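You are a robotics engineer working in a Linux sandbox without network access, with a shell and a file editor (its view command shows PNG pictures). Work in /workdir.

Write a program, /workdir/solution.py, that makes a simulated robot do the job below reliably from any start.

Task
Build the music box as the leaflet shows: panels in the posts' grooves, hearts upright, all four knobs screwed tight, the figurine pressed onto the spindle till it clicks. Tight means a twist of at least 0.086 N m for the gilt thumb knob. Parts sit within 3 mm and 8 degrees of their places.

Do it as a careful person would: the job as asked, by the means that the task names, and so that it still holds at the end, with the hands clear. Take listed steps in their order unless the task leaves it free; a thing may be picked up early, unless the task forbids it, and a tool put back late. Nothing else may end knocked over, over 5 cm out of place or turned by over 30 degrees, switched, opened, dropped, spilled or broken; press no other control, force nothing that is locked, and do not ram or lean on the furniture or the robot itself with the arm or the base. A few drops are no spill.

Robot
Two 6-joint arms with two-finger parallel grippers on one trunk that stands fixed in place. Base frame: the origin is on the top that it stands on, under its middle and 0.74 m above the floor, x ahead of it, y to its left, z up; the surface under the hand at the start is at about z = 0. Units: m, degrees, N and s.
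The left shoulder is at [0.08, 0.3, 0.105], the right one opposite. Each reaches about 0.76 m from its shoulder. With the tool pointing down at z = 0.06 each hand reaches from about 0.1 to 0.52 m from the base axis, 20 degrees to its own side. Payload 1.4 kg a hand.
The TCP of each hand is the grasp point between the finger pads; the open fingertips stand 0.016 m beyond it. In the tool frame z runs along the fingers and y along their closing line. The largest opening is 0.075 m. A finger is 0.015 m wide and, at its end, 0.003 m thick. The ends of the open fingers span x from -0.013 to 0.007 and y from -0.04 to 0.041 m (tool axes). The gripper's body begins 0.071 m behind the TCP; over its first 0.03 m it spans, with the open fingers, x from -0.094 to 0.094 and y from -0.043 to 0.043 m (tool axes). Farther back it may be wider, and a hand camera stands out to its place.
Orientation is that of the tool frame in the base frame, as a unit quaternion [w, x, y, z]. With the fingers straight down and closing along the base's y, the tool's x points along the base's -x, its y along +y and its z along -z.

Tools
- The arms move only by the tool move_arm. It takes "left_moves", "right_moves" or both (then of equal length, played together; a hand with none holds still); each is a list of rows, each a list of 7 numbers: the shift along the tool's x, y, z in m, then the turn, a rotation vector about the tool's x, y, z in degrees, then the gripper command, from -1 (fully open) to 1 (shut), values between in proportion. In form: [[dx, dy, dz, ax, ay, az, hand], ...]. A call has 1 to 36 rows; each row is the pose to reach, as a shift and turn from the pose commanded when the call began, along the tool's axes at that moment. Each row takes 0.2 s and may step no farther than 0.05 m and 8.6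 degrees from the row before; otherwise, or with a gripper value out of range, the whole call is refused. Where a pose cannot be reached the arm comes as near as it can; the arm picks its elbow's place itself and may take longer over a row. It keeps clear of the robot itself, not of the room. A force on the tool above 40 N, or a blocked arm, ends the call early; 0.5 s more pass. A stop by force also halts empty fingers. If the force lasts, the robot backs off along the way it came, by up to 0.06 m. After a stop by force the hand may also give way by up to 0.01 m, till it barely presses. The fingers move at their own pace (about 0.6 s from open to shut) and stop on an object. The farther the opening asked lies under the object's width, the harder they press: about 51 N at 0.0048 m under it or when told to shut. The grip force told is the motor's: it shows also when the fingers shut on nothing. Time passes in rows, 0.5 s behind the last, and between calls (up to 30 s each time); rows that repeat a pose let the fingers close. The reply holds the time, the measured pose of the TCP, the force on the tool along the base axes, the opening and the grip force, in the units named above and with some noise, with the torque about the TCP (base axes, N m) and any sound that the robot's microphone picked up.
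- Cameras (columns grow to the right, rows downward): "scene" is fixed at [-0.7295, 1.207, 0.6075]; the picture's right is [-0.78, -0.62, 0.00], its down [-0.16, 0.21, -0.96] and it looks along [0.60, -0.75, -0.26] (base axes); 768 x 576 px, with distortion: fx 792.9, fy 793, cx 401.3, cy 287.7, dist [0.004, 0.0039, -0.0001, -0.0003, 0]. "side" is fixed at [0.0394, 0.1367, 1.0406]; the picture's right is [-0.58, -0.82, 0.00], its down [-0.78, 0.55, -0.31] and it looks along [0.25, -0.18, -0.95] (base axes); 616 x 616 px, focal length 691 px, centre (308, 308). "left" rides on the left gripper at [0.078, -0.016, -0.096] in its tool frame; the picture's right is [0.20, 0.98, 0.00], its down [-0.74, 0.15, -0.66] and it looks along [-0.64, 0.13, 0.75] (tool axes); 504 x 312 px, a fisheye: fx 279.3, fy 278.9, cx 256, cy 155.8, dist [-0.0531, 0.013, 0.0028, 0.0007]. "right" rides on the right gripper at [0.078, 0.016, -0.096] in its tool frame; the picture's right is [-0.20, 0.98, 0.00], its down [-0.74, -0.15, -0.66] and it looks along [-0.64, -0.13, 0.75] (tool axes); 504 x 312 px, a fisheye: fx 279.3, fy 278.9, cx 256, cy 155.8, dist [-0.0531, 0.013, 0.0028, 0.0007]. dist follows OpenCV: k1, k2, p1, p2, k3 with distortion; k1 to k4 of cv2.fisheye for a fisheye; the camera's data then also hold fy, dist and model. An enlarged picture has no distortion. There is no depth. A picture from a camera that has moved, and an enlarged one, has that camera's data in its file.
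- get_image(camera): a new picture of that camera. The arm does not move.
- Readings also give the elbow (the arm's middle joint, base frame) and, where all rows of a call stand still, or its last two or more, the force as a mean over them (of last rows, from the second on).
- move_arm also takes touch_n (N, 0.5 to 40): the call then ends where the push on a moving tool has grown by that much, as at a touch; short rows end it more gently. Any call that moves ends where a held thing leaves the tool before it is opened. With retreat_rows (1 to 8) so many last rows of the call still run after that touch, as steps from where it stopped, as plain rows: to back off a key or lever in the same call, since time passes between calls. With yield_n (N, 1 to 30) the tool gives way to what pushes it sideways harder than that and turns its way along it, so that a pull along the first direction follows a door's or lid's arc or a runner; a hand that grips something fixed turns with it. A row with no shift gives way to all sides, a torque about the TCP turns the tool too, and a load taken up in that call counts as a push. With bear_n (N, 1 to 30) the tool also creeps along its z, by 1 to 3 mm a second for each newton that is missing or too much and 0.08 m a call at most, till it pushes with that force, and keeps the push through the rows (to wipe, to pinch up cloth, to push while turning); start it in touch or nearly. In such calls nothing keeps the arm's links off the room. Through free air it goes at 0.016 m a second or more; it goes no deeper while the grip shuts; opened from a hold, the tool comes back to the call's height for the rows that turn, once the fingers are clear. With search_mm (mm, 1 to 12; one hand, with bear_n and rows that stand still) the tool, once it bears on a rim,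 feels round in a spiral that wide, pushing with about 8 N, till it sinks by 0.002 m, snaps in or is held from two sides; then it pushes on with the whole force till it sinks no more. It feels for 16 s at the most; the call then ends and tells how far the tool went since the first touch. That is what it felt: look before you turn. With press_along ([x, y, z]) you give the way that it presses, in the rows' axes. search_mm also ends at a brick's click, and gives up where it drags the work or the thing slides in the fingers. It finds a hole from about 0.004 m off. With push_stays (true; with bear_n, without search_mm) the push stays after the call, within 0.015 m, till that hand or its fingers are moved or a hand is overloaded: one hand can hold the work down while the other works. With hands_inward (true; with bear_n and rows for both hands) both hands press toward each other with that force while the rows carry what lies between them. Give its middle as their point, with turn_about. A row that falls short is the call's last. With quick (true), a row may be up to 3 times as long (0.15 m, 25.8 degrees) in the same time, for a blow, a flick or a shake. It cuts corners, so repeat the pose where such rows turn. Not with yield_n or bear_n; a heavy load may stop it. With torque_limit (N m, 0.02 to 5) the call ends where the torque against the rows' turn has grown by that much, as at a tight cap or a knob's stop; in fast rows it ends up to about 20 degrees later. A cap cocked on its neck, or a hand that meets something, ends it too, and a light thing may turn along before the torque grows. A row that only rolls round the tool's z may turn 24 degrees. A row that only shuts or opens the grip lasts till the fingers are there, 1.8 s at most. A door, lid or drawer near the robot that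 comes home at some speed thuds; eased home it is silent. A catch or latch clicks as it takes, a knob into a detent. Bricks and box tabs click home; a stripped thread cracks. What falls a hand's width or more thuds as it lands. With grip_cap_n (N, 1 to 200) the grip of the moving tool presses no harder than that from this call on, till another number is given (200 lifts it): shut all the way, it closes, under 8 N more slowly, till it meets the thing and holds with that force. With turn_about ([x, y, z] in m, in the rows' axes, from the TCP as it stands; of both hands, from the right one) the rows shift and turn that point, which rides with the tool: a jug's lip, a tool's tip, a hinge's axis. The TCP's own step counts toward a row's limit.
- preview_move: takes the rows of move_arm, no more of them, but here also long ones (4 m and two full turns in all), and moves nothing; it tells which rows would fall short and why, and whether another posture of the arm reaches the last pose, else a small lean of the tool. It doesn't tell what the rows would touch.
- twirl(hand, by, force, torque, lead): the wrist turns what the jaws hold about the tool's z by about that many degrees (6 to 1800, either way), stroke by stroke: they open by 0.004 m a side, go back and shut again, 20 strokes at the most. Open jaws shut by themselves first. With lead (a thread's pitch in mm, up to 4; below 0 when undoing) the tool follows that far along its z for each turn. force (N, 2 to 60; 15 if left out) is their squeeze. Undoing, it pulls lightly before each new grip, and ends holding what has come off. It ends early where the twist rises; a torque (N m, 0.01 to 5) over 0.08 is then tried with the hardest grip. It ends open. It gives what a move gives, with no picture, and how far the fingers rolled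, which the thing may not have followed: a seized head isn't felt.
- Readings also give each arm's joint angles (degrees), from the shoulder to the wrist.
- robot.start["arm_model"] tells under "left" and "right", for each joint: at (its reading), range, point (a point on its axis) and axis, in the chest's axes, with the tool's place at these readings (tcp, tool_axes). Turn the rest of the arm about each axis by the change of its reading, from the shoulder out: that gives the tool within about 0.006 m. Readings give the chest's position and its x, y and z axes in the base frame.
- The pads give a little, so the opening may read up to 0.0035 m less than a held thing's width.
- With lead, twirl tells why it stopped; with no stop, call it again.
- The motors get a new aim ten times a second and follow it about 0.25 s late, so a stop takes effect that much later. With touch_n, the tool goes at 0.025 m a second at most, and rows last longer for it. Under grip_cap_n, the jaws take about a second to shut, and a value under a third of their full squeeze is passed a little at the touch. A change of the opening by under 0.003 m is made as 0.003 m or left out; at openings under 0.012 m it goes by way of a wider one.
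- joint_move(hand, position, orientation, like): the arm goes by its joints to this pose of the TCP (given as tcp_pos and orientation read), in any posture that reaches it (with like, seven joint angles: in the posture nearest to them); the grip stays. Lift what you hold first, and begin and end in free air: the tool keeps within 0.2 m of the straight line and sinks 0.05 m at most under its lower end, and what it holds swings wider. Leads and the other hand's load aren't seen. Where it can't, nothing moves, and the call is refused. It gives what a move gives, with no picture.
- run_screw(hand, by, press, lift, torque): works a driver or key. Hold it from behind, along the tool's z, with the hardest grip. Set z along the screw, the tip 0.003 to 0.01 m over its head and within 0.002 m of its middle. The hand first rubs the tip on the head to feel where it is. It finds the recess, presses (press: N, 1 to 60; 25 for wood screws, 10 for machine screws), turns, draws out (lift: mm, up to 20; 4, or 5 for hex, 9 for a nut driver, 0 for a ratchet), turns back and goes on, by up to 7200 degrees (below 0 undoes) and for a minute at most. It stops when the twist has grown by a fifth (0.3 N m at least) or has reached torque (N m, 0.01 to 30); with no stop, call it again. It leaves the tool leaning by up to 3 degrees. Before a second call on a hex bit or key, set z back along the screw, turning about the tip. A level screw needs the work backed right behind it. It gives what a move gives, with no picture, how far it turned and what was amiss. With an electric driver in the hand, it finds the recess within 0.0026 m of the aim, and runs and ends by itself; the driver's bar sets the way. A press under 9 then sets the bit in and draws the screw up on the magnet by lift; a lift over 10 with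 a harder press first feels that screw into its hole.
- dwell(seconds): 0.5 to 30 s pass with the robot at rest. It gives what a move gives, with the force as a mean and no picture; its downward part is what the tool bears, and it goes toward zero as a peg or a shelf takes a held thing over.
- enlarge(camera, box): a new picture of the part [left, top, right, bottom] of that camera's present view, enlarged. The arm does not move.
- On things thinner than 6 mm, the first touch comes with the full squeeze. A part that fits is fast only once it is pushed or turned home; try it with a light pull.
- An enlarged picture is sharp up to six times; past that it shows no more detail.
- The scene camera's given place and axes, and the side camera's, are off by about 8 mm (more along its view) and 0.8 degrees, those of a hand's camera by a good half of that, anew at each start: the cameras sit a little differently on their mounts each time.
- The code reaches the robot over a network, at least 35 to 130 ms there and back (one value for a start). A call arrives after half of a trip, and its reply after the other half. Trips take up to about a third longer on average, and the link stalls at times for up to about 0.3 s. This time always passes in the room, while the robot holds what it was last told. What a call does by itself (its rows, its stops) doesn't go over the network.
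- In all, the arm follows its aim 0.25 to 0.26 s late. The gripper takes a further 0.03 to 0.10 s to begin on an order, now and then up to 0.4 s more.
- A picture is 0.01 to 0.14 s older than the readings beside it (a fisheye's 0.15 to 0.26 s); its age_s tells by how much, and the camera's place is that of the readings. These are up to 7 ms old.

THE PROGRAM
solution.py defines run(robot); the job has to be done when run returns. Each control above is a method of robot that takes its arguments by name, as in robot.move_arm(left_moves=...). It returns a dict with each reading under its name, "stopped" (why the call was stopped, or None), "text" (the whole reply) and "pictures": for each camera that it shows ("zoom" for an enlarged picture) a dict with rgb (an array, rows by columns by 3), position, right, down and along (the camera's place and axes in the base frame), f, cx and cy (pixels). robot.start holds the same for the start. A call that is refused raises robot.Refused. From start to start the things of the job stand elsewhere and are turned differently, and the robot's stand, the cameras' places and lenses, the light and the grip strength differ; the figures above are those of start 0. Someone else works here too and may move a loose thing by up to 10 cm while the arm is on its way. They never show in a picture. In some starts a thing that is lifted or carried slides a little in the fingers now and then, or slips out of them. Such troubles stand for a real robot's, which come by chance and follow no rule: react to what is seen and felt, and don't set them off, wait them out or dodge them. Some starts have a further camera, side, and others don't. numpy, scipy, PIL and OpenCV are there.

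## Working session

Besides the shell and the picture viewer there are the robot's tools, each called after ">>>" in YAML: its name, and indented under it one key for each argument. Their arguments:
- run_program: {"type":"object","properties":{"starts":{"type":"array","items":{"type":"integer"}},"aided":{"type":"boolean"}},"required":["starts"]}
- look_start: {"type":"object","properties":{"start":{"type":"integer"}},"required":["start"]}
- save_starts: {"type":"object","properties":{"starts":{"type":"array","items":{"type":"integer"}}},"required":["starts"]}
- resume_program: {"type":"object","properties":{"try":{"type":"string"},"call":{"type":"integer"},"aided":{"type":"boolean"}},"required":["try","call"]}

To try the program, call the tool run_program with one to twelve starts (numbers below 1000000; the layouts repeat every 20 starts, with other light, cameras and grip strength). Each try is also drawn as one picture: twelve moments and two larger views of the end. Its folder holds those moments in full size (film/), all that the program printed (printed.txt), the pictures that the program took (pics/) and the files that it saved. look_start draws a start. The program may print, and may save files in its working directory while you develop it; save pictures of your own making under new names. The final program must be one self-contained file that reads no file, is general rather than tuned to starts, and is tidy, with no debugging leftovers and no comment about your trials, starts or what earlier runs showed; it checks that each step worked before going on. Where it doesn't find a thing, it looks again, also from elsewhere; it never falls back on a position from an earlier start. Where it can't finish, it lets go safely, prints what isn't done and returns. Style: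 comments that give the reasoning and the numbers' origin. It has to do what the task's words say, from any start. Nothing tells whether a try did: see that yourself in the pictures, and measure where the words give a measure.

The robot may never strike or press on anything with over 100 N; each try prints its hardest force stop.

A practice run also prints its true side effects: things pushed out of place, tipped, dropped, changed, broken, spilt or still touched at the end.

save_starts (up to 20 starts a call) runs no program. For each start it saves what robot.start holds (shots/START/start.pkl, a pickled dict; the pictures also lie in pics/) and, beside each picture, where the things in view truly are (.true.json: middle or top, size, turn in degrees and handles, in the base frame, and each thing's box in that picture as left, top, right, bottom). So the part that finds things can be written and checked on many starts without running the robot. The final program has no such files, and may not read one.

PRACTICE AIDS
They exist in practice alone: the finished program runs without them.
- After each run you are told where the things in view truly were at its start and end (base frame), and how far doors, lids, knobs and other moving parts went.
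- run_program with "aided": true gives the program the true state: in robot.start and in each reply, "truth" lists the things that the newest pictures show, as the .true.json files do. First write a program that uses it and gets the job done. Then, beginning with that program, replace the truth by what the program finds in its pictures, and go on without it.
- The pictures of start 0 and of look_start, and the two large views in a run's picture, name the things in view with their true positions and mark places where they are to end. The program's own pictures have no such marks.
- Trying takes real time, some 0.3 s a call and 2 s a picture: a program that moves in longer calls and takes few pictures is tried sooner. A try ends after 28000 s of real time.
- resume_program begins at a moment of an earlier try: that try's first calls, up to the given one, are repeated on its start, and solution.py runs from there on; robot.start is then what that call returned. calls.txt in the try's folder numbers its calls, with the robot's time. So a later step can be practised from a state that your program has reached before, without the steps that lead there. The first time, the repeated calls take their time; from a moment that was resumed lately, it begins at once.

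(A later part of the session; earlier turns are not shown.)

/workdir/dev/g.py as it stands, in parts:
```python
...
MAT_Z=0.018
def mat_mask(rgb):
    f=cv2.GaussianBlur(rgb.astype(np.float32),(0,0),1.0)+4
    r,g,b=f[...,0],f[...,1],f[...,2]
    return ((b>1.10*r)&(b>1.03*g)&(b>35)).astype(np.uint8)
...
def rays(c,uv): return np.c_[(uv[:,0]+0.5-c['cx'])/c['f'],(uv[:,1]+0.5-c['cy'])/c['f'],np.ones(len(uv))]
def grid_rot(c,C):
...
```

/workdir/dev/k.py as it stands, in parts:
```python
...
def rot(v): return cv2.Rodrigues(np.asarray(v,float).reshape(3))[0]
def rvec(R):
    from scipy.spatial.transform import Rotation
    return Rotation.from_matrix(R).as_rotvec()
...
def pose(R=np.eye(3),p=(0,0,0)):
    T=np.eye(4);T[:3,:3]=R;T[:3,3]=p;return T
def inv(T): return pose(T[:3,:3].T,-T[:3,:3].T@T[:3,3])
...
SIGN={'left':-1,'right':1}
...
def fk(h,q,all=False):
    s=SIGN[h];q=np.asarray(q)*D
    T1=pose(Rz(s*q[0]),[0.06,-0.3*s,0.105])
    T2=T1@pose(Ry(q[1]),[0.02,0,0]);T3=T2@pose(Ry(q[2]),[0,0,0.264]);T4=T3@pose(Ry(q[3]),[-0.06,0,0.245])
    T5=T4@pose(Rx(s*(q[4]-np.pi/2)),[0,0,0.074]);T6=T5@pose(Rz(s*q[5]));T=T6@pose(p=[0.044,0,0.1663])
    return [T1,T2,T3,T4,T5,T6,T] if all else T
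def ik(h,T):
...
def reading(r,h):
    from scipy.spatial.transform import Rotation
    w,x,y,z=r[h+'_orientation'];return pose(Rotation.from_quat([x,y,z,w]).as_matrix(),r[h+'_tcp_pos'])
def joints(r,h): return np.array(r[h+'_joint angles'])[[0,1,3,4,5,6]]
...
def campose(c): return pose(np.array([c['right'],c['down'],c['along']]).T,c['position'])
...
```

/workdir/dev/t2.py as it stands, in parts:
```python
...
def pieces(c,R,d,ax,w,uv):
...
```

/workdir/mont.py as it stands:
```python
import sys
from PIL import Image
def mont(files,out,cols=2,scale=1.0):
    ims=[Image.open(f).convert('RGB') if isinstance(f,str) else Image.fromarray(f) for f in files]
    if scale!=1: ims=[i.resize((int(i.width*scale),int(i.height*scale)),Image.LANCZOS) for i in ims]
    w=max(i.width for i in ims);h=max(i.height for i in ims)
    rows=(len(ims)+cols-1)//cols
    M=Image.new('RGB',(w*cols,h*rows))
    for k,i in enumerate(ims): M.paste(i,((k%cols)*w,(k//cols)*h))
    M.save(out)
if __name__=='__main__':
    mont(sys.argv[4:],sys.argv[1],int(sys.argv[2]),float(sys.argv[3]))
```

View /workdir/v/a.png

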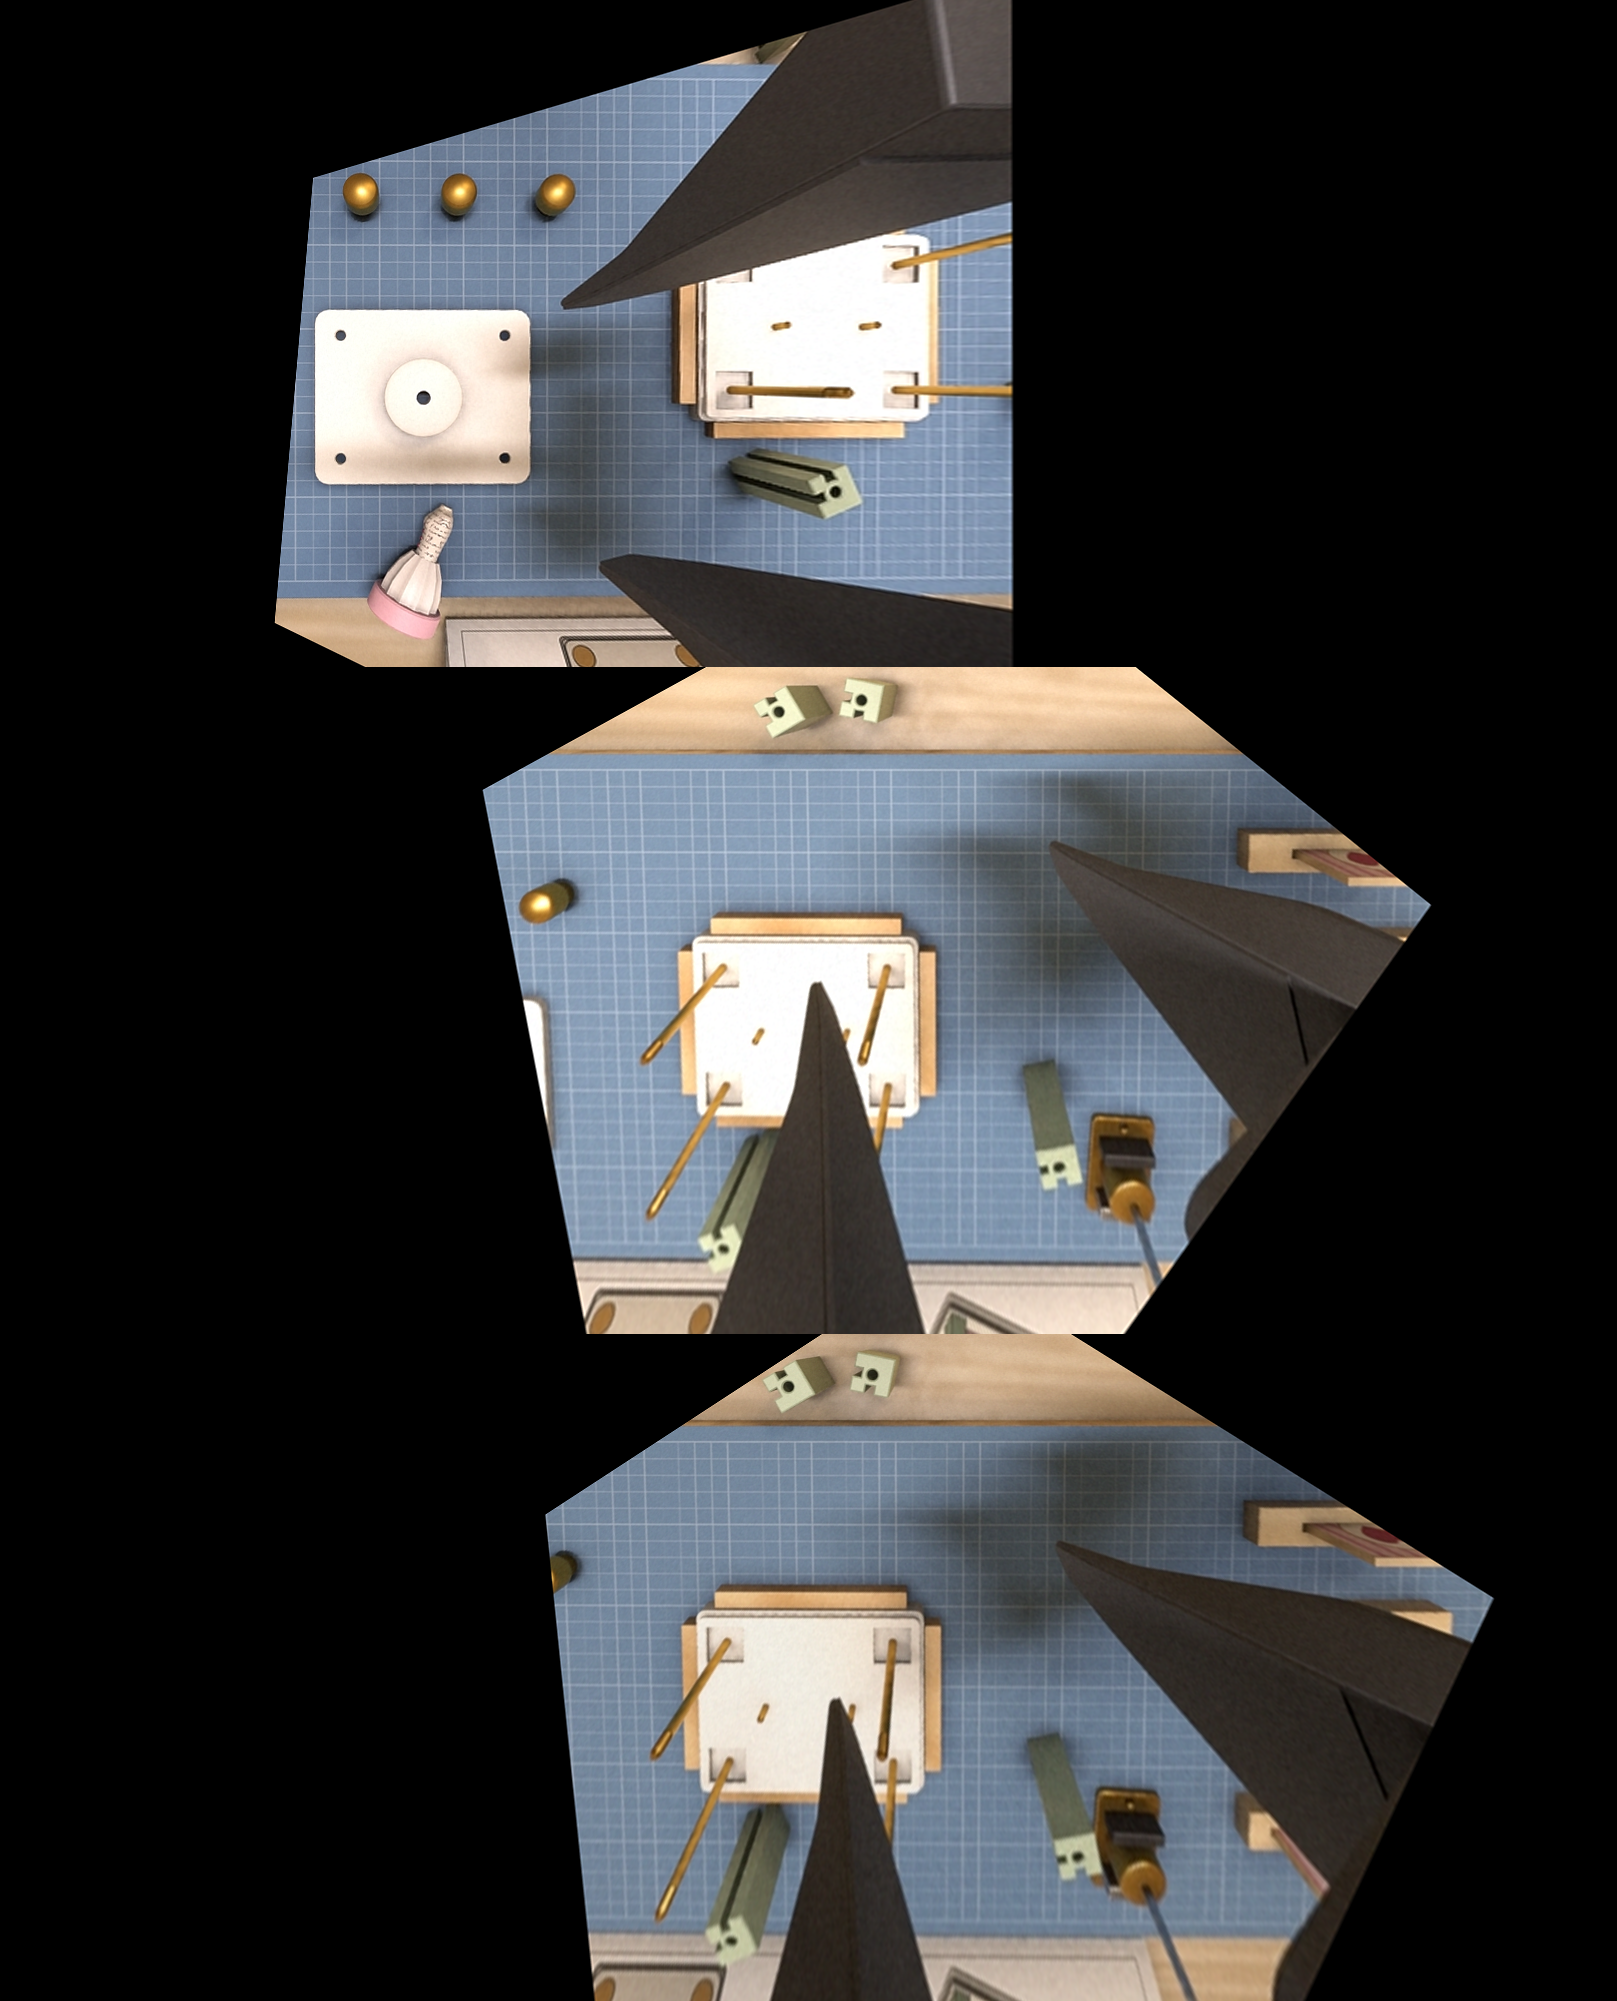

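```bash
cd /workdir/dev; cat > t3.py <<'EOF'
from t2 import *
def fit(c,C,free=False):
    R,d,ax,w,uv=grid_rot(c,C);R=pieces(c,R,d,ax,w,uv)
    dw=d@R.T;h=C[2,3]-MAT_Z;m=dw[:,2]/np.linalg.norm(dw,axis=1)<-0.4
    d,ax,w,uv,dw=d[m],ax[m],w[m],uv[m],dw[m];w=np.minimum(w,0.05);i=np.arange(len(w))
    U=dw[:,:2]/-dw[:,2:];u=U[i,ax];cen=np.median(U,axis=0);near=w*np.exp(-((U-cen)**2).sum(1)/2/0.3**2)
    hs=h*np.linspace(0.8,1.2,161);F=[(near[ax==a]*np.exp(2j*np.pi*hs[:,None]*u[ax==a]/0.01)).sum(1) for a in (0,1)]
    k=(abs(F[0])+abs(F[1])).argmax();p=C[:3,3].copy();p[2]=hs[k]+MAT_Z
    for a in (0,1):
        ph=-np.angle(F[a][k])/2/np.pi*0.01;p[a]=ph+np.round((p[a]-ph)/0.01)*0.01
    K=np.zeros(4)
    for it,(rad,s) in enumerate([(.3,1.5),(.4,1),(.6,.8),(1,.6),(3,.5),(3,.4),(3,.4),(3,.4)]):
        r2=(d[:,:2]**2).sum(1);dd=d.copy();dd[:,:2]=d[:,:2]*(1+K[0]+K[3]*r2)[:,None]+K[1:3]
        dw=dd@R.T;X=p[ax]+(p[2]-MAT_Z)*dw[i,ax]/-dw[:,2];line=np.round(X/0.01)
        n=np.eye(3)[ax]*(p[2]-MAT_Z)+np.array([0,0,1])*(line*0.01-p[ax])[:,None]
        nc=n@R;sc=c['f']/np.hypot(nc[:,0],nc[:,1]);e=(n*dw).sum(1)*sc
        Jp=np.zeros((len(w),3));Jp[i,ax]=-dw[:,2];Jp[:,2]=dw[i,ax]
        g=(nc[:,:2]*d[:,:2]).sum(1)
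        J=np.c_[np.cross(dw,n),Jp,g,nc[:,:2],g*r2]*sc[:,None]
        if not(free and it>3): J[:,6:]=0
        ww=w/(1+(e/s)**2)**2*np.exp(-((U-cen)**2).sum(1)/2/rad**2)
        x=-np.linalg.solve(J.T@(J*ww[:,None])+1e-6*np.eye(10),J.T@(ww*e));R=rot(x[:3])@R;p+=x[3:6];K+=x[6:]
    return pose(R,p),K,e,ax,line,w,X,uv
if __name__=='__main__':
  import time
  for run in (0,1):
    L=pickle.load(open(f'/workdir/runs/004_start{run}/log.pkl','rb'))
    for i in (1,3,5,6,45,46,47,50):
        c=L[i][3];C=campose(c);t=time.time()
        T,K,e,*_=fit(c,C);T2,K2,e2,*_=fit(c,C,True)
        print(run,i,'%.2f'%(time.time()-t),len(e),'med %.3f %.3f'%(np.median(abs(e)),np.median(abs(e2))),K2,(T2[:3,3]-T[:3,3])*1000,rvec(T2[:3,:3]@T[:3,:3].T)/D)
EOF
python3 t3.py
```

```text
0 1 0.28 13581 med 0.177 0.177 [ 0.0002 -0.0002 -0.      0.0002] [ 0.0485 -0.0163 -0.0297] [ 0.0043 -0.0009  0.0032]
0 3 0.20 11409 med 0.174 0.173 [ 0.0004 -0.0009 -0.0003  0.001 ] [-0.1649  0.1254 -0.2038] [ 0.0162 -0.0001  0.0188]
0 5 0.17 9638 med 0.154 0.151 [ 0.0012 -0.0014 -0.0006  0.0014] [ 0.0308  0.3229 -0.233 ] [0.0322 0.0346 0.0487]
0 6 0.22 12847 med 0.170 0.170 [ 0.0003 -0.      0.0001 -0.0005] [0.0043 0.0098 0.0141] [-0.0048  0.0056 -0.0054]
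0 45 0.17 9805 med 0.151 0.151 [ 0.0005  0.0002 -0.0005 -0.    ] [ 0.1329  0.0384 -0.0342] [ 0.0019 -0.006   0.0011]
0 46 0.15 8427 med 0.160 0.157 [ 0.0008  0.0006 -0.0003 -0.0002] [ 0.0301 -0.051   0.0148] [-0.0099  0.0264 -0.0241]
0 47 0.17 9377 med 0.173 0.172 [ 0.0006 -0.0001 -0.0006 -0.    ] [ 0.1225  0.0772 -0.0008] [0.0112 0.0002 0.0048]
0 50 0.13 6905 med 0.152 0.149 [-0.0009 -0.0008  0.0003 -0.0018] [-0.076   0.3255  0.2054] [ 0.0204 -0.0194  0.0389]
1 1 0.20 11240 med 0.173 0.173 [-0.0006  0.0009  0.0002 -0.0001] [-0.0779 -0.0659  0.0246] [-0.0042  0.0191 -0.0122]
1 3 0.19 11715 med 0.160 0.158 [ 0.0008 -0.0005 -0.0007  0.0013] [-0.1089  0.2129 -0.2553] [ 0.0267 -0.0164  0.0124]
1 5 0.19 11194 med 0.158 0.157 [ 0.0019 -0.0019 -0.0011  0.0015] [ 0.0764  0.466  -0.2726] [0.0459 0.0395 0.06  ]
1 6 0.17 9682 med 0.184 0.182 [-0.0002 -0.0014 -0.0004 -0.0009] [-0.1165 -0.027  -0.0035] [0.0423 0.0263 0.0418]
1 45 0.17 9229 med 0.174 0.174 [ 0.0001 -0.0004 -0.0006 -0.    ] [0.0539 0.1432 0.0243] [0.0055 0.0014 0.0054]
1 46 0.15 8547 med 0.186 0.186 [ 0.0011  0.0014 -0.0006  0.0016] [ 0.033  -0.2653 -0.1114] [-0.015   0.0374 -0.0711]
1 47 0.18 9696 med 0.193 0.191 [ 0.0002 -0.     -0.0003 -0.0003] [0.0437 0.0576 0.045 ] [-0.0001  0.0003 -0.0012]
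1 50 0.19 10811 med 0.196 0.195 [ 0.0018 -0.0003 -0.0002  0.0005] [ 0.0405 -0.2975 -0.1583] [-0.016  -0.0111  0.0113]
```

```bash
cd /workdir/dev; cat > t4.py <<'EOF'
from t3 import *
data=[]
for run,cen in ((0,(0.345,-0.07)),(1,(0.345,0.03))):
    L=pickle.load(open(f'/workdir/runs/004_start{run}/log.pkl','rb'))
    for i in list(range(24))+list(range(42,66)):
        c=L[i][3];C=campose(c);C[:2,3]-=cen
        try: T,K,e,ax,line,w,X,uv=fit(c,C)
        except Exception as ex: continue
        if np.median(abs(e))>0.25: print('bad',run,i,np.median(abs(e)));continue
        img=np.log(c['rgb'][...,:2].astype(np.float32).sum(2)+10)
        prof=[{},{}]
        for a in (0,1):
            for l in np.unique(line[ax==a]):
                m=(ax==a)&(line==l)&(abs(e)<0.7)
                if m.sum()<60: continue
                d=rays(c,uv[m])@T[:3,:3].T;P=T[:3,3]+d*((T[2,3]-MAT_Z)/-d[:,2:]);P[:,a]=l*0.01
                def val(o):
                    Q=P.copy();Q[:,a]+=o;Q=(Q-T[:3,3])@T[:3,:3];q=(Q[:,:2]/Q[:,2:]*c['f']+[c['cx']-.5,c['cy']-.5]).astype('f')
                    return cv2.remap(img,q[None,:,0],q[None,:,1],cv2.INTER_LINEAR)[0],q
                res=np.linalg.norm(val(0.001)[1]-val(0)[1],axis=1)
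                if np.median(res)<0.9: continue
                v=np.mean([val(o)[0] for o in np.linspace(-.0015,.0015,7)],0)-np.mean([val(o)[0] for o in (-.004,-.003,.003,.004)],0)
                prof[a][int(l)]=(np.median(v),np.median(X[m]-l*0.01)*1000)
        data.append((run,i,T,C,prof))
pickle.dump(data,open('prof.pkl','wb'))
for a,rng in ((0,range(-19,20)),(1,range(-45,46))):
    for run,i,T,C,prof in data[::4]:
        p=prof[a]
        if len(p)<5: continue
        mx=np.percentile([v[0] for v in p.values()],92)
        print(run,'%2d'%i,''.join('%d'%min(9,max(0,p[l][0]/mx*8)) if l in p else ' ' for l in rng))
    print('     '+''.join('|' if l==0 else '+' if l%5==0 else ' ' for l in rng))
EOF
python3 t4.py
```

```text
0  0           4534853548334474             
0  4    8444474434844447444384334744447     
0  8    744447344484445835                  
0 12     4444744448444474444744448          
0 16         4843448444474444744447444      
0 20    844447444584454744 4                
0 42      74444844448444                    
0 46      744447443474444744448544 8        
0 50      7443474444744437444586      448   
0 54             445 435383343854           
0 58            4445744448 4     44         
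0 62                   4474444744448        
1  0           54  7434484444744448         
1  4       444484444744448 4448 044744447   
1  8     744448444484444                    
1 12       4347334474444744448444484        
1 16         5833347444474444744448444      
1 20     644447444484444744448              
1 42     7444384444843437                   
1 46     74434844438454484444754347         
1 50     7444483444743447543384444744  8    
1 54            935744338443474344743       
1 58          74445844447444484544          
1 62                 944743448434474        
         +    +    +    |    +    +    +    
0  0      8574 74752846537 5637   37                                                            
0  4                                                   7  4772 3684                             
0  8                                                  982 4672 3673 3574 25                     
0 12      857417465273653725636 4746 3646 959                                                   
0 16               29376383664725747 4657 4667                                                  
0 20      85852757528366372563624647 465                                                        
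0 42                                        667  567  578   67  3673 2573 249                   
0 46                                                           3674 3684 2574                   
0 50                                                                   4 2584  475              
0 54                                                                               3763 287     
0 58                                    8  6     77   77  567  37                               
0 62                                7 4757             8   4773 36                              
1  0       6    4763 47638 6                                                                    
1  4                                      56   3667 25782 5                                     
1  8                                     36   3567  5771 4782 3683                              
1 12      7474184752836637256472574                                                             
1 16      846  8465273663725647 4747                                                            
1 20     1757418475283663725                                                                    
1 42                             4757 4758 47         577  4772 368                             
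1 46                                                  578  4772 3674                            
1 50                                                         7  3673 2573 258                   
1 54                                                                 574 157    8    754  76    
1 58                             5748 4758 366     7  477                                       
1 62                    6 7 5747 5758 4757  6      7   78                                       
     +    +    +    +    +    +    +    +    +    |    +    +    +    +    +    +    +    +    +
```

```bash
cd /workdir/dev; cat > t5.py <<'EOF'
from k import *
import pickle
data=pickle.load(open('prof.pkl','rb'))
sh={}
for a in (0,1):
    ref={}
    def add(p,s):
        v=np.array([x[0] for x in p.values()]);sc=v.mean()
        if ref:
            com=[l for l in p if l+s in ref]
            sc=np.sum([p[l][0] for l in com])/np.sum([np.median(ref[l+s],0)[0] for l in com])
        for l,x in p.items(): ref.setdefault(l+s,[]).append((x[0]/sc,x[1]))
    k0=12 if a else 4
    p=data[k0][4][a];s0=(-41 if a else -15)-min(p);print('anchor shift',s0);add(p,s0);sh[k0,a]=s0
    for rep in range(8):
      for k,(run,i,T,C,prof) in enumerate(data):
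        if (k,a) in sh or len(prof[a])<6: continue
        p=prof[a];best=[]
        for s in (-2,-1,0,1,2):
            com=[l for l in p if l+s in ref]
            if len(com)<6: continue
            best.append((np.corrcoef([p[l][0] for l in com],[np.median(ref[l+s],0)[0] for l in com])[0,1],s))
        if len(best)>=4 and max(best)[0]>0.85: add(p,max(best)[1]);sh[k,a]=max(best)[1]
    ks=[l for l in sorted(ref) if len(ref[l])>=2]
    print(' '.join('%d:%.2f/%.2f'%(l,*np.median(ref[l],0)) for l in ks))
print(len(data),len(sh))
out=[]
for k,(run,i,T,C,prof) in enumerate(data):
    if (k,0) in sh and (k,1) in sh:
        T=T.copy();T[:2,3]+=np.array([sh[k,0],sh[k,1]])*0.01;out.append((run,i,T,C))
        if i%5==0: print(run,i,np.round((T[:3,3]-C[:3,3])*1000,1),np.round(rvec(T[:3,:3]@C[:3,:3].T)/D,1))
pickle.dump(out,open('true.pkl','wb'))
EOF
python3 t5.py
```

```text
anchor shift 1
-15:1.52/-0.11 -14:0.82/0.06 -13:0.83/0.05 -12:0.83/0.04 -11:0.82/0.04 -10:1.53/-0.16 -9:0.84/0.03 -8:0.85/0.03 -7:0.87/0.02 -6:0.87/0.04 -5:1.55/-0.15 -4:0.83/0.04 -3:0.83/0.05 -2:0.86/0.04 -1:0.85/0.04 0:1.55/-0.16 1:0.84/0.03 2:0.83/0.05 3:0.86/0.04 4:0.85/0.05 5:1.52/-0.15 6:0.86/0.05 7:0.84/0.06 8:0.86/0.07 9:0.85/0.07 10:1.57/-0.12 11:0.86/0.07 12:0.86/0.08 13:0.87/0.08 14:0.87/0.09 15:1.59/-0.13
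anchor shift -1
-42:0.15/-0.11 -41:0.94/-0.20 -40:0.62/0.28 -39:0.85/0.13 -38:0.55/-0.04 -37:0.22/-0.20 -36:0.93/-0.26 -35:0.50/0.27 -34:0.81/0.10 -33:0.61/-0.06 -32:0.31/-0.19 -31:0.91/-0.31 -30:0.42/0.30 -29:0.73/0.13 -28:0.69/-0.02 -27:0.39/-0.16 -26:0.86/-0.32 -25:0.33/0.33 -24:0.65/0.18 -23:0.77/0.01 -22:0.45/-0.13 -21:0.85/-0.27 -20:0.24/0.33 -19:0.58/0.23 -18:0.84/0.05 -17:0.53/-0.09 -16:0.86/-0.22 -14:0.48/0.26 -13:0.78/0.11 -12:0.60/-0.06 -11:0.86/-0.20 -9:1.23/0.13 -8:0.66/0.14
96 104
0 0 [  2.  -12.6  -1.5] [0.4 1.7 3.8]
0 20 [  2.5 -11.4  -0.9] [ 2.  -0.1  3.2]
1 0 [ -0.9 -10.6   0.7] [ 2.1 -2.6  0.6]
1 20 [ -2.7 -13.3  -3.3] [ 1.1 -3.  -0.5]
```

```bash
cd /workdir/dev; cat > t6.py <<'EOF'
from t3 import *
def profile(c,T,a):
    img=np.log(c['rgb'][...,:2].astype(np.float32).sum(2)+10);mask=cv2.erode(mat_mask(c['rgb']),np.ones((3,3),np.uint8))
    ls=np.arange(-44,45) if a else np.arange(-17,18);o=(np.arange(-17,17) if a else np.arange(-44,44))*0.01
    o=np.sort(np.r_[o+0.0035,o+0.005,o+0.0065]);offs=np.arange(-4,4.1,0.5)*1e-3
    P=np.zeros((len(ls),len(o),len(offs),3));P[...,a]=ls[:,None,None]*0.01+offs;P[...,1-a]=o[:,None];P[...,2]=MAT_Z
    Q=(P-T[:3,3])@T[:3,:3];q=(Q[...,:2]/np.maximum(Q[...,2:],1e-3)*c['f']+[c['cx']-.5,c['cy']-.5]).astype('f').clip(-1e3,1e3)
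    qq=q.reshape(-1,len(offs),2);v=cv2.remap(img,qq[...,0],qq[...,1],cv2.INTER_LINEAR).reshape(q.shape[:3]);ok=cv2.remap(mask,qq[...,0],qq[...,1],cv2.INTER_NEAREST).reshape(q.shape[:3]).all(2)
    ok&=np.linalg.norm(q[:,:,-1]-q[:,:,0],axis=-1)>8*0.9
    v=v-(v[...,:3].mean(2,keepdims=True)+v[...,-3:].mean(2,keepdims=True))/2
    out={}
    for k,l in enumerate(ls):
        if ok[k].sum()>8:
            pr=np.median(v[k,ok[k]],0);out[int(l)]=(pr[4:-4].mean(),(pr[4:-4]*offs[4:-4]).sum()/max(pr[4:-4].sum(),1e-3)*1000)
    return out
if __name__=='__main__':
    data=pickle.load(open('prof.pkl','rb'));Ls=[pickle.load(open(f'/workdir/runs/004_start{run}/log.pkl','rb')) for run in (0,1)]
    data=[(run,i,T,C,[profile(Ls[run][i][3],T,a) for a in (0,1)]) for run,i,T,C,_ in data]
    pickle.dump(data,open('prof2.pkl','wb'))
EOF
python3 t6.py; sed -i "s/prof.pkl/prof2.pkl/; s/s0=(-41 if a else -15)-min(p)/s0=(0 if a else 1)/; s/len(best)>=4/len(best)>=3/" t5.py; python3 t5.py
cat > t7.py <<'EOF'
from g import *
import pickle,sys;sys.path.insert(0,'/workdir')
from mont import mont
tr=pickle.load(open('true.pkl','rb'));L=pickle.load(open(f'/workdir/runs/004_start0/log.pkl','rb'))
ims=[]
for run,i,T,C in tr:
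    if run==0 and i in (3,45):
        c=L[i][3];X,Y=np.meshgrid(np.arange(-0.08,0.08,0.0002),np.arange(-0.08,0.08,0.0002),indexing='ij')
        P=(np.stack([X,Y,0*X+0.03],-1)-T[:3,3])@T[:3,:3]
        im=cv2.remap(c['rgb'],(P[...,0]/P[...,2]*c['f']+c['cx']-.5).astype('f'),(P[...,1]/P[...,2]*c['f']+c['cy']-.5).astype('f'),cv2.INTER_CUBIC)
        im[400,:]=(255,0,0);im[:,400]=(255,0,0);ims.append(im)
mont(ims,'/workdir/v/a.png',2,0.7)
EOF
python3 t7.py
```

```text
anchor shift 1
-15:1.50/-0.14 -14:0.81/0.04 -13:0.82/0.05 -12:0.82/0.06 -11:0.81/0.03 -10:1.55/-0.16 -9:0.82/-0.05 -8:0.85/-0.01 -7:0.84/-0.06 -6:0.84/0.08 -5:1.59/-0.11 -4:0.81/0.04 -3:0.83/0.06 -2:0.85/0.04 -1:0.81/0.06 0:1.54/-0.16 1:0.82/0.05 2:0.82/0.06 3:0.84/0.06 4:0.81/0.04 5:1.53/-0.13 6:0.85/0.09 7:0.83/0.07 8:0.83/0.11 9:0.83/0.11 10:1.57/-0.09 11:0.81/0.08 12:0.81/0.09 13:0.82/0.09 14:0.83/0.11 15:1.55/-0.08
anchor shift 0
-41:0.26/-0.58 -40:1.55/-0.18 -39:1.03/0.18 -38:1.42/0.10 -37:0.89/-0.06 -36:0.37/-0.21 -35:1.53/-0.17 -34:0.86/0.33 -33:1.34/0.11 -32:1.02/-0.02 -31:0.51/-0.14 -30:1.53/-0.30 -29:0.69/0.28 -28:1.23/0.12 -27:1.15/0.02 -26:0.64/-0.14 -25:1.43/-0.31 -24:0.53/0.39 -23:1.09/0.20 -22:1.29/0.03 -21:0.72/-0.04 -20:1.43/-0.22 -19:0.40/0.45 -18:0.93/0.25 -17:1.40/0.06 -16:0.87/-0.08 -15:1.44/-0.21 -14:0.28/0.39 -13:0.77/0.30 -12:1.29/0.14 -11:0.98/-0.03 -10:1.41/-0.19 -9:0.16/0.12 -8:0.65/0.24 -7:1.17/0.08 -6:1.08/-0.06 -5:1.34/-0.21 -4:0.08/-0.73 -3:0.50/0.25 -2:0.99/0.17 -1:1.21/0.06 0:1.37/-0.15 1:0.19/-0.21 2:0.35/0.34 3:0.88/0.21 4:1.30/0.04 5:1.31/-0.14 6:0.32/-0.29 7:0.24/0.49 8:0.75/0.23 9:1.24/0.07 10:1.35/-0.10 11:0.44/-0.26 12:0.14/0.18 13:0.59/0.19 14:1.10/0.08 15:1.33/-0.07 16:0.59/-0.22 17:0.08/0.10 18:0.48/0.33 19:0.98/0.16 20:1.33/-0.05 21:0.69/-0.19 22:0.19/-0.28 23:0.37/0.20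 24:0.89/0.05 25:1.46/-0.15 26:0.78/-0.26 27:0.27/-0.81 28:0.16/-0.08 29:0.67/0.05 30:1.29/-0.04 31:0.88/-0.12 32:0.41/-0.25 33:0.15/1.41 34:0.56/0.44 35:1.26/0.04 36:0.97/0.11 37:0.58/-0.03 38:0.09/-0.22 39:0.48/0.37 40:1.33/-0.04 41:1.17/0.01
96 189
0 0 [ 2.  -2.6 -1.5] [0.4 1.7 3.8]
0 5 [ 6.9 -0.1 -5. ] [-0.5  2.2  3.6]
0 10 [ 4.3 -2.4 -2.1] [0.3 0.8 3.4]
0 15 [ 2.2 -6.5 -2. ] [-0.1  2.   3. ]
0 20 [ 2.5 -1.4 -0.9] [ 2.  -0.1  3.2]
0 45 [-17.7  -2.6   5. ] [-3.  -2.8  0.3]
0 50 [-7.1  5.1  0.8] [-2.1 -4.7  0.4]
0 55 [-14.2  -0.9  -2.5] [-2.7 -3.9  0.5]
0 60 [-12.3   1.   -2.1] [-2.8 -4.4 -0.2]
1 0 [-0.9 -0.6  0.7] [ 2.1 -2.6  0.6]
1 5 [-9.8  5.2 -5.7] [ 2.   0.  -0.3]
1 10 [-4.1  3.9 -2. ] [ 2.4 -1.5 -0. ]
1 15 [-1.7  1.4  1.7] [ 2.9 -1.9 -0.5]
1 20 [-2.7 -3.3 -3.3] [ 1.1 -3.  -0.5]
1 45 [-14.1  -6.3  -6. ] [-3.8 -2.7 -2.1]
1 50 [ 0.1 -6.2 -7.6] [-1.1 -5.  -1.8]
1 55 [ -7.   -3.9 -11.7] [-2.3 -3.1 -2.1]
1 60 [-1.6 -3.3 -7.6] [-0.9 -3.3 -2.3]
```

View /workdir/v/a.png

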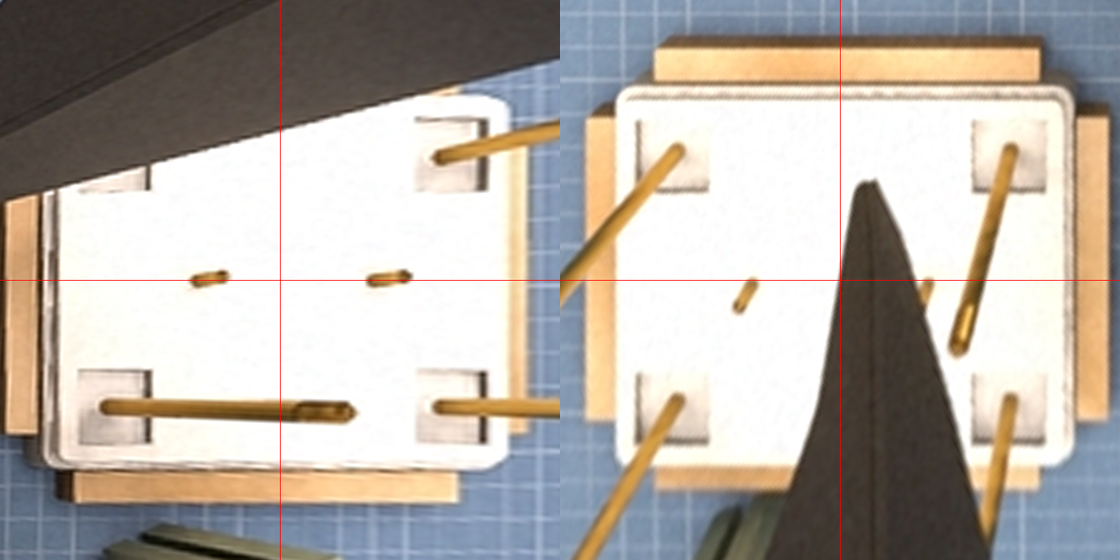

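```bash
cd /workdir/dev; cat > t8.py <<'EOF'
from k import *
import pickle
from scipy.optimize import least_squares
tr=pickle.load(open('true.pkl','rb'));Ls=[pickle.load(open(f'/workdir/runs/004_start{run}/log.pkl','rb')) for run in (0,1)]
cens=[(0.345,-0.07),(0.345,0.03)]
def jq(r,h):
    q=ik(h,reading(r,h));j=joints(r,h);return (q+j)/2
def grav(h,q):
    F=fk(h,q,True);s=SIGN[h];ax=[F[0][:3,2]*s,F[1][:3,1],F[2][:3,1],F[3][:3,1],F[4][:3,0]*s,F[5][:3,2]*s]
    ms=[(0,F[0][:3,3]),(1.2,(F[1][:3,3]+F[2][:3,3])/2),(1.0,(F[2][:3,3]+F[3][:3,3])/2),(0.45,F[4][:3,3]),(0.4,F[5]@[0,0,0.03,1]),(0.7,F[5]@[0.01,0,0.08,1])]
    return np.array([sum(np.cross(p[:3]-F[i][:3,3],[0,0,-9.8*m])@ax[i] for m,p in ms[i:]) for i in range(6)])
for run in (0,1):
  for h in SIGN:
    S=[]
    for r_,i,T,C in tr:
        hh,cmd,r,c=Ls[run][i]
        if r_==run and hh==h:
            T=T.copy();T[:2,3]+=cens[run];q=jq(r,h);S.append((q,T,grav(h,q),np.sign(ik(h,cmd)-q),inv(fk(h,q))@campose(c)))
    E=S[0][4].copy();E[:3,3]=np.mean([s[4][:3,3] for s in S],0)
    for name,use in (('off',[0]),('off+grav',[0,1]),('off+back',[0,2]),('off+grav+back',[0,1,2]),('+gain',[0,1,2,3]),('+base',[0,1,2,3,4])):
        def res(x,pri=True):
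            P=x[6:].reshape(5,6)*np.array([k in use for k in range(5)])[:,None];out=[]
            for q,T,g,sg,_ in S:
                M=pose(rot(P[4,:3]*D),P[4,3:]*1e-3)@fk(h,q+P[0]+P[1]*g+P[2]*sg+P[3]*(q-[0,20,80,50,90,0])/57)@E@pose(rot(x[:3]*D),x[3:6]*1e-3)
                out.append(np.r_[(M[:3,3]-T[:3,3])*1000,rvec(M[:3,:3]@T[:3,:3].T)/D*4])
            return np.r_[np.ravel(out),x*0.05] if pri else np.array(out)
        x=least_squares(res,np.zeros(36)).x;e=res(x,False)
        print(run,h,name,len(S),'rms mm %.2f deg %.2f'%(np.sqrt((e[:,:3]**2).sum(1).mean()),np.sqrt((e[:,3:]**2).sum(1).mean())/4))
        if name in('+base',): print(np.round(x.reshape(6,6),2))
EOF
python3 t8.py
```

```text
0 left off 23 rms mm 7.57 deg 0.72
0 left off+grav 23 rms mm 6.61 deg 0.69
0 left off+back 23 rms mm 6.96 deg 0.77
0 left off+grav+back 23 rms mm 6.31 deg 0.75
0 left +gain 23 rms mm 5.21 deg 0.83
0 left +base 23 rms mm 0.41 deg 0.13
[[-0.17  0.44  0.03  0.41 -2.08 -5.63]
 [ 2.98  0.54 -1.22 -3.83 -1.22  0.21]
 [ 0.   -0.    0.17 -0.07  0.15  1.22]
 [-0.12 -0.   -0.01 -0.05 -0.07 -0.08]
 [-0.06  0.23 -0.1  -0.41 -0.47 -0.01]
 [-0.06 -0.83  3.07 -0.95  1.22 -1.44]]
0 right off 24 rms mm 2.56 deg 0.38
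0 right off+grav 24 rms mm 2.41 deg 0.34
0 right off+back 24 rms mm 2.01 deg 0.35
0 right off+grav+back 24 rms mm 1.89 deg 0.30
0 right +gain 24 rms mm 1.45 deg 0.35
0 right +base 24 rms mm 0.26 deg 0.08
[[-0.37  1.18 -0.89 -0.08 -1.17  4.57]
 [-1.89  0.64 -0.77  2.1  -1.94 -1.91]
 [-0.   -0.    0.1   0.1   1.06 -0.6 ]
 [-0.16 -0.05 -0.02 -0.04 -0.09 -0.07]
 [ 0.    0.33 -0.03 -0.18  0.12 -0.01]
 [-0.05 -0.7   1.41  0.93 -1.09 -3.9 ]]
1 left off 23 rms mm 7.22 deg 0.82
1 left off+grav 23 rms mm 6.17 deg 0.76
1 left off+back 23 rms mm 6.79 deg 0.80
1 left off+grav+back 23 rms mm 6.11 deg 0.77
1 left +gain 23 rms mm 5.03 deg 0.85
1 left +base 23 rms mm 0.45 deg 0.14
[[ 0.8  -0.13  0.44  0.84 -6.83  4.76]
 [ 2.43  0.92 -1.66 -3.93 -1.82 -1.89]
 [ 0.   -0.07  0.26  0.12  0.78  2.47]
 [-0.12 -0.   -0.01 -0.05 -0.1  -0.09]
 [-0.14  0.84 -0.08 -0.05  0.08  0.  ]
 [ 0.31 -0.56  2.98 -1.46 -3.05 -1.66]]
1 right off 23 rms mm 4.74 deg 0.48
1 right off+grav 23 rms mm 4.02 deg 0.51
1 right off+back 23 rms mm 4.42 deg 0.50
1 right off+grav+back 23 rms mm 3.92 deg 0.52
1 right +gain 23 rms mm 2.70 deg 0.63
1 right +base 23 rms mm 0.40 deg 0.10
[[ 0.38  0.74  0.26  0.66 -1.17  2.25]
 [ 1.17  0.38 -0.37 -1.76 -1.34  1.02]
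 [-0.    0.03  0.01  0.22  0.59  1.86]
 [-0.09 -0.02 -0.02 -0.04 -0.12 -0.08]
 [-0.09  0.08 -0.02 -0.09 -0.18  0.04]
 [-0.02 -0.82 -1.41 -0.27 -1.08 -2.08]]
```

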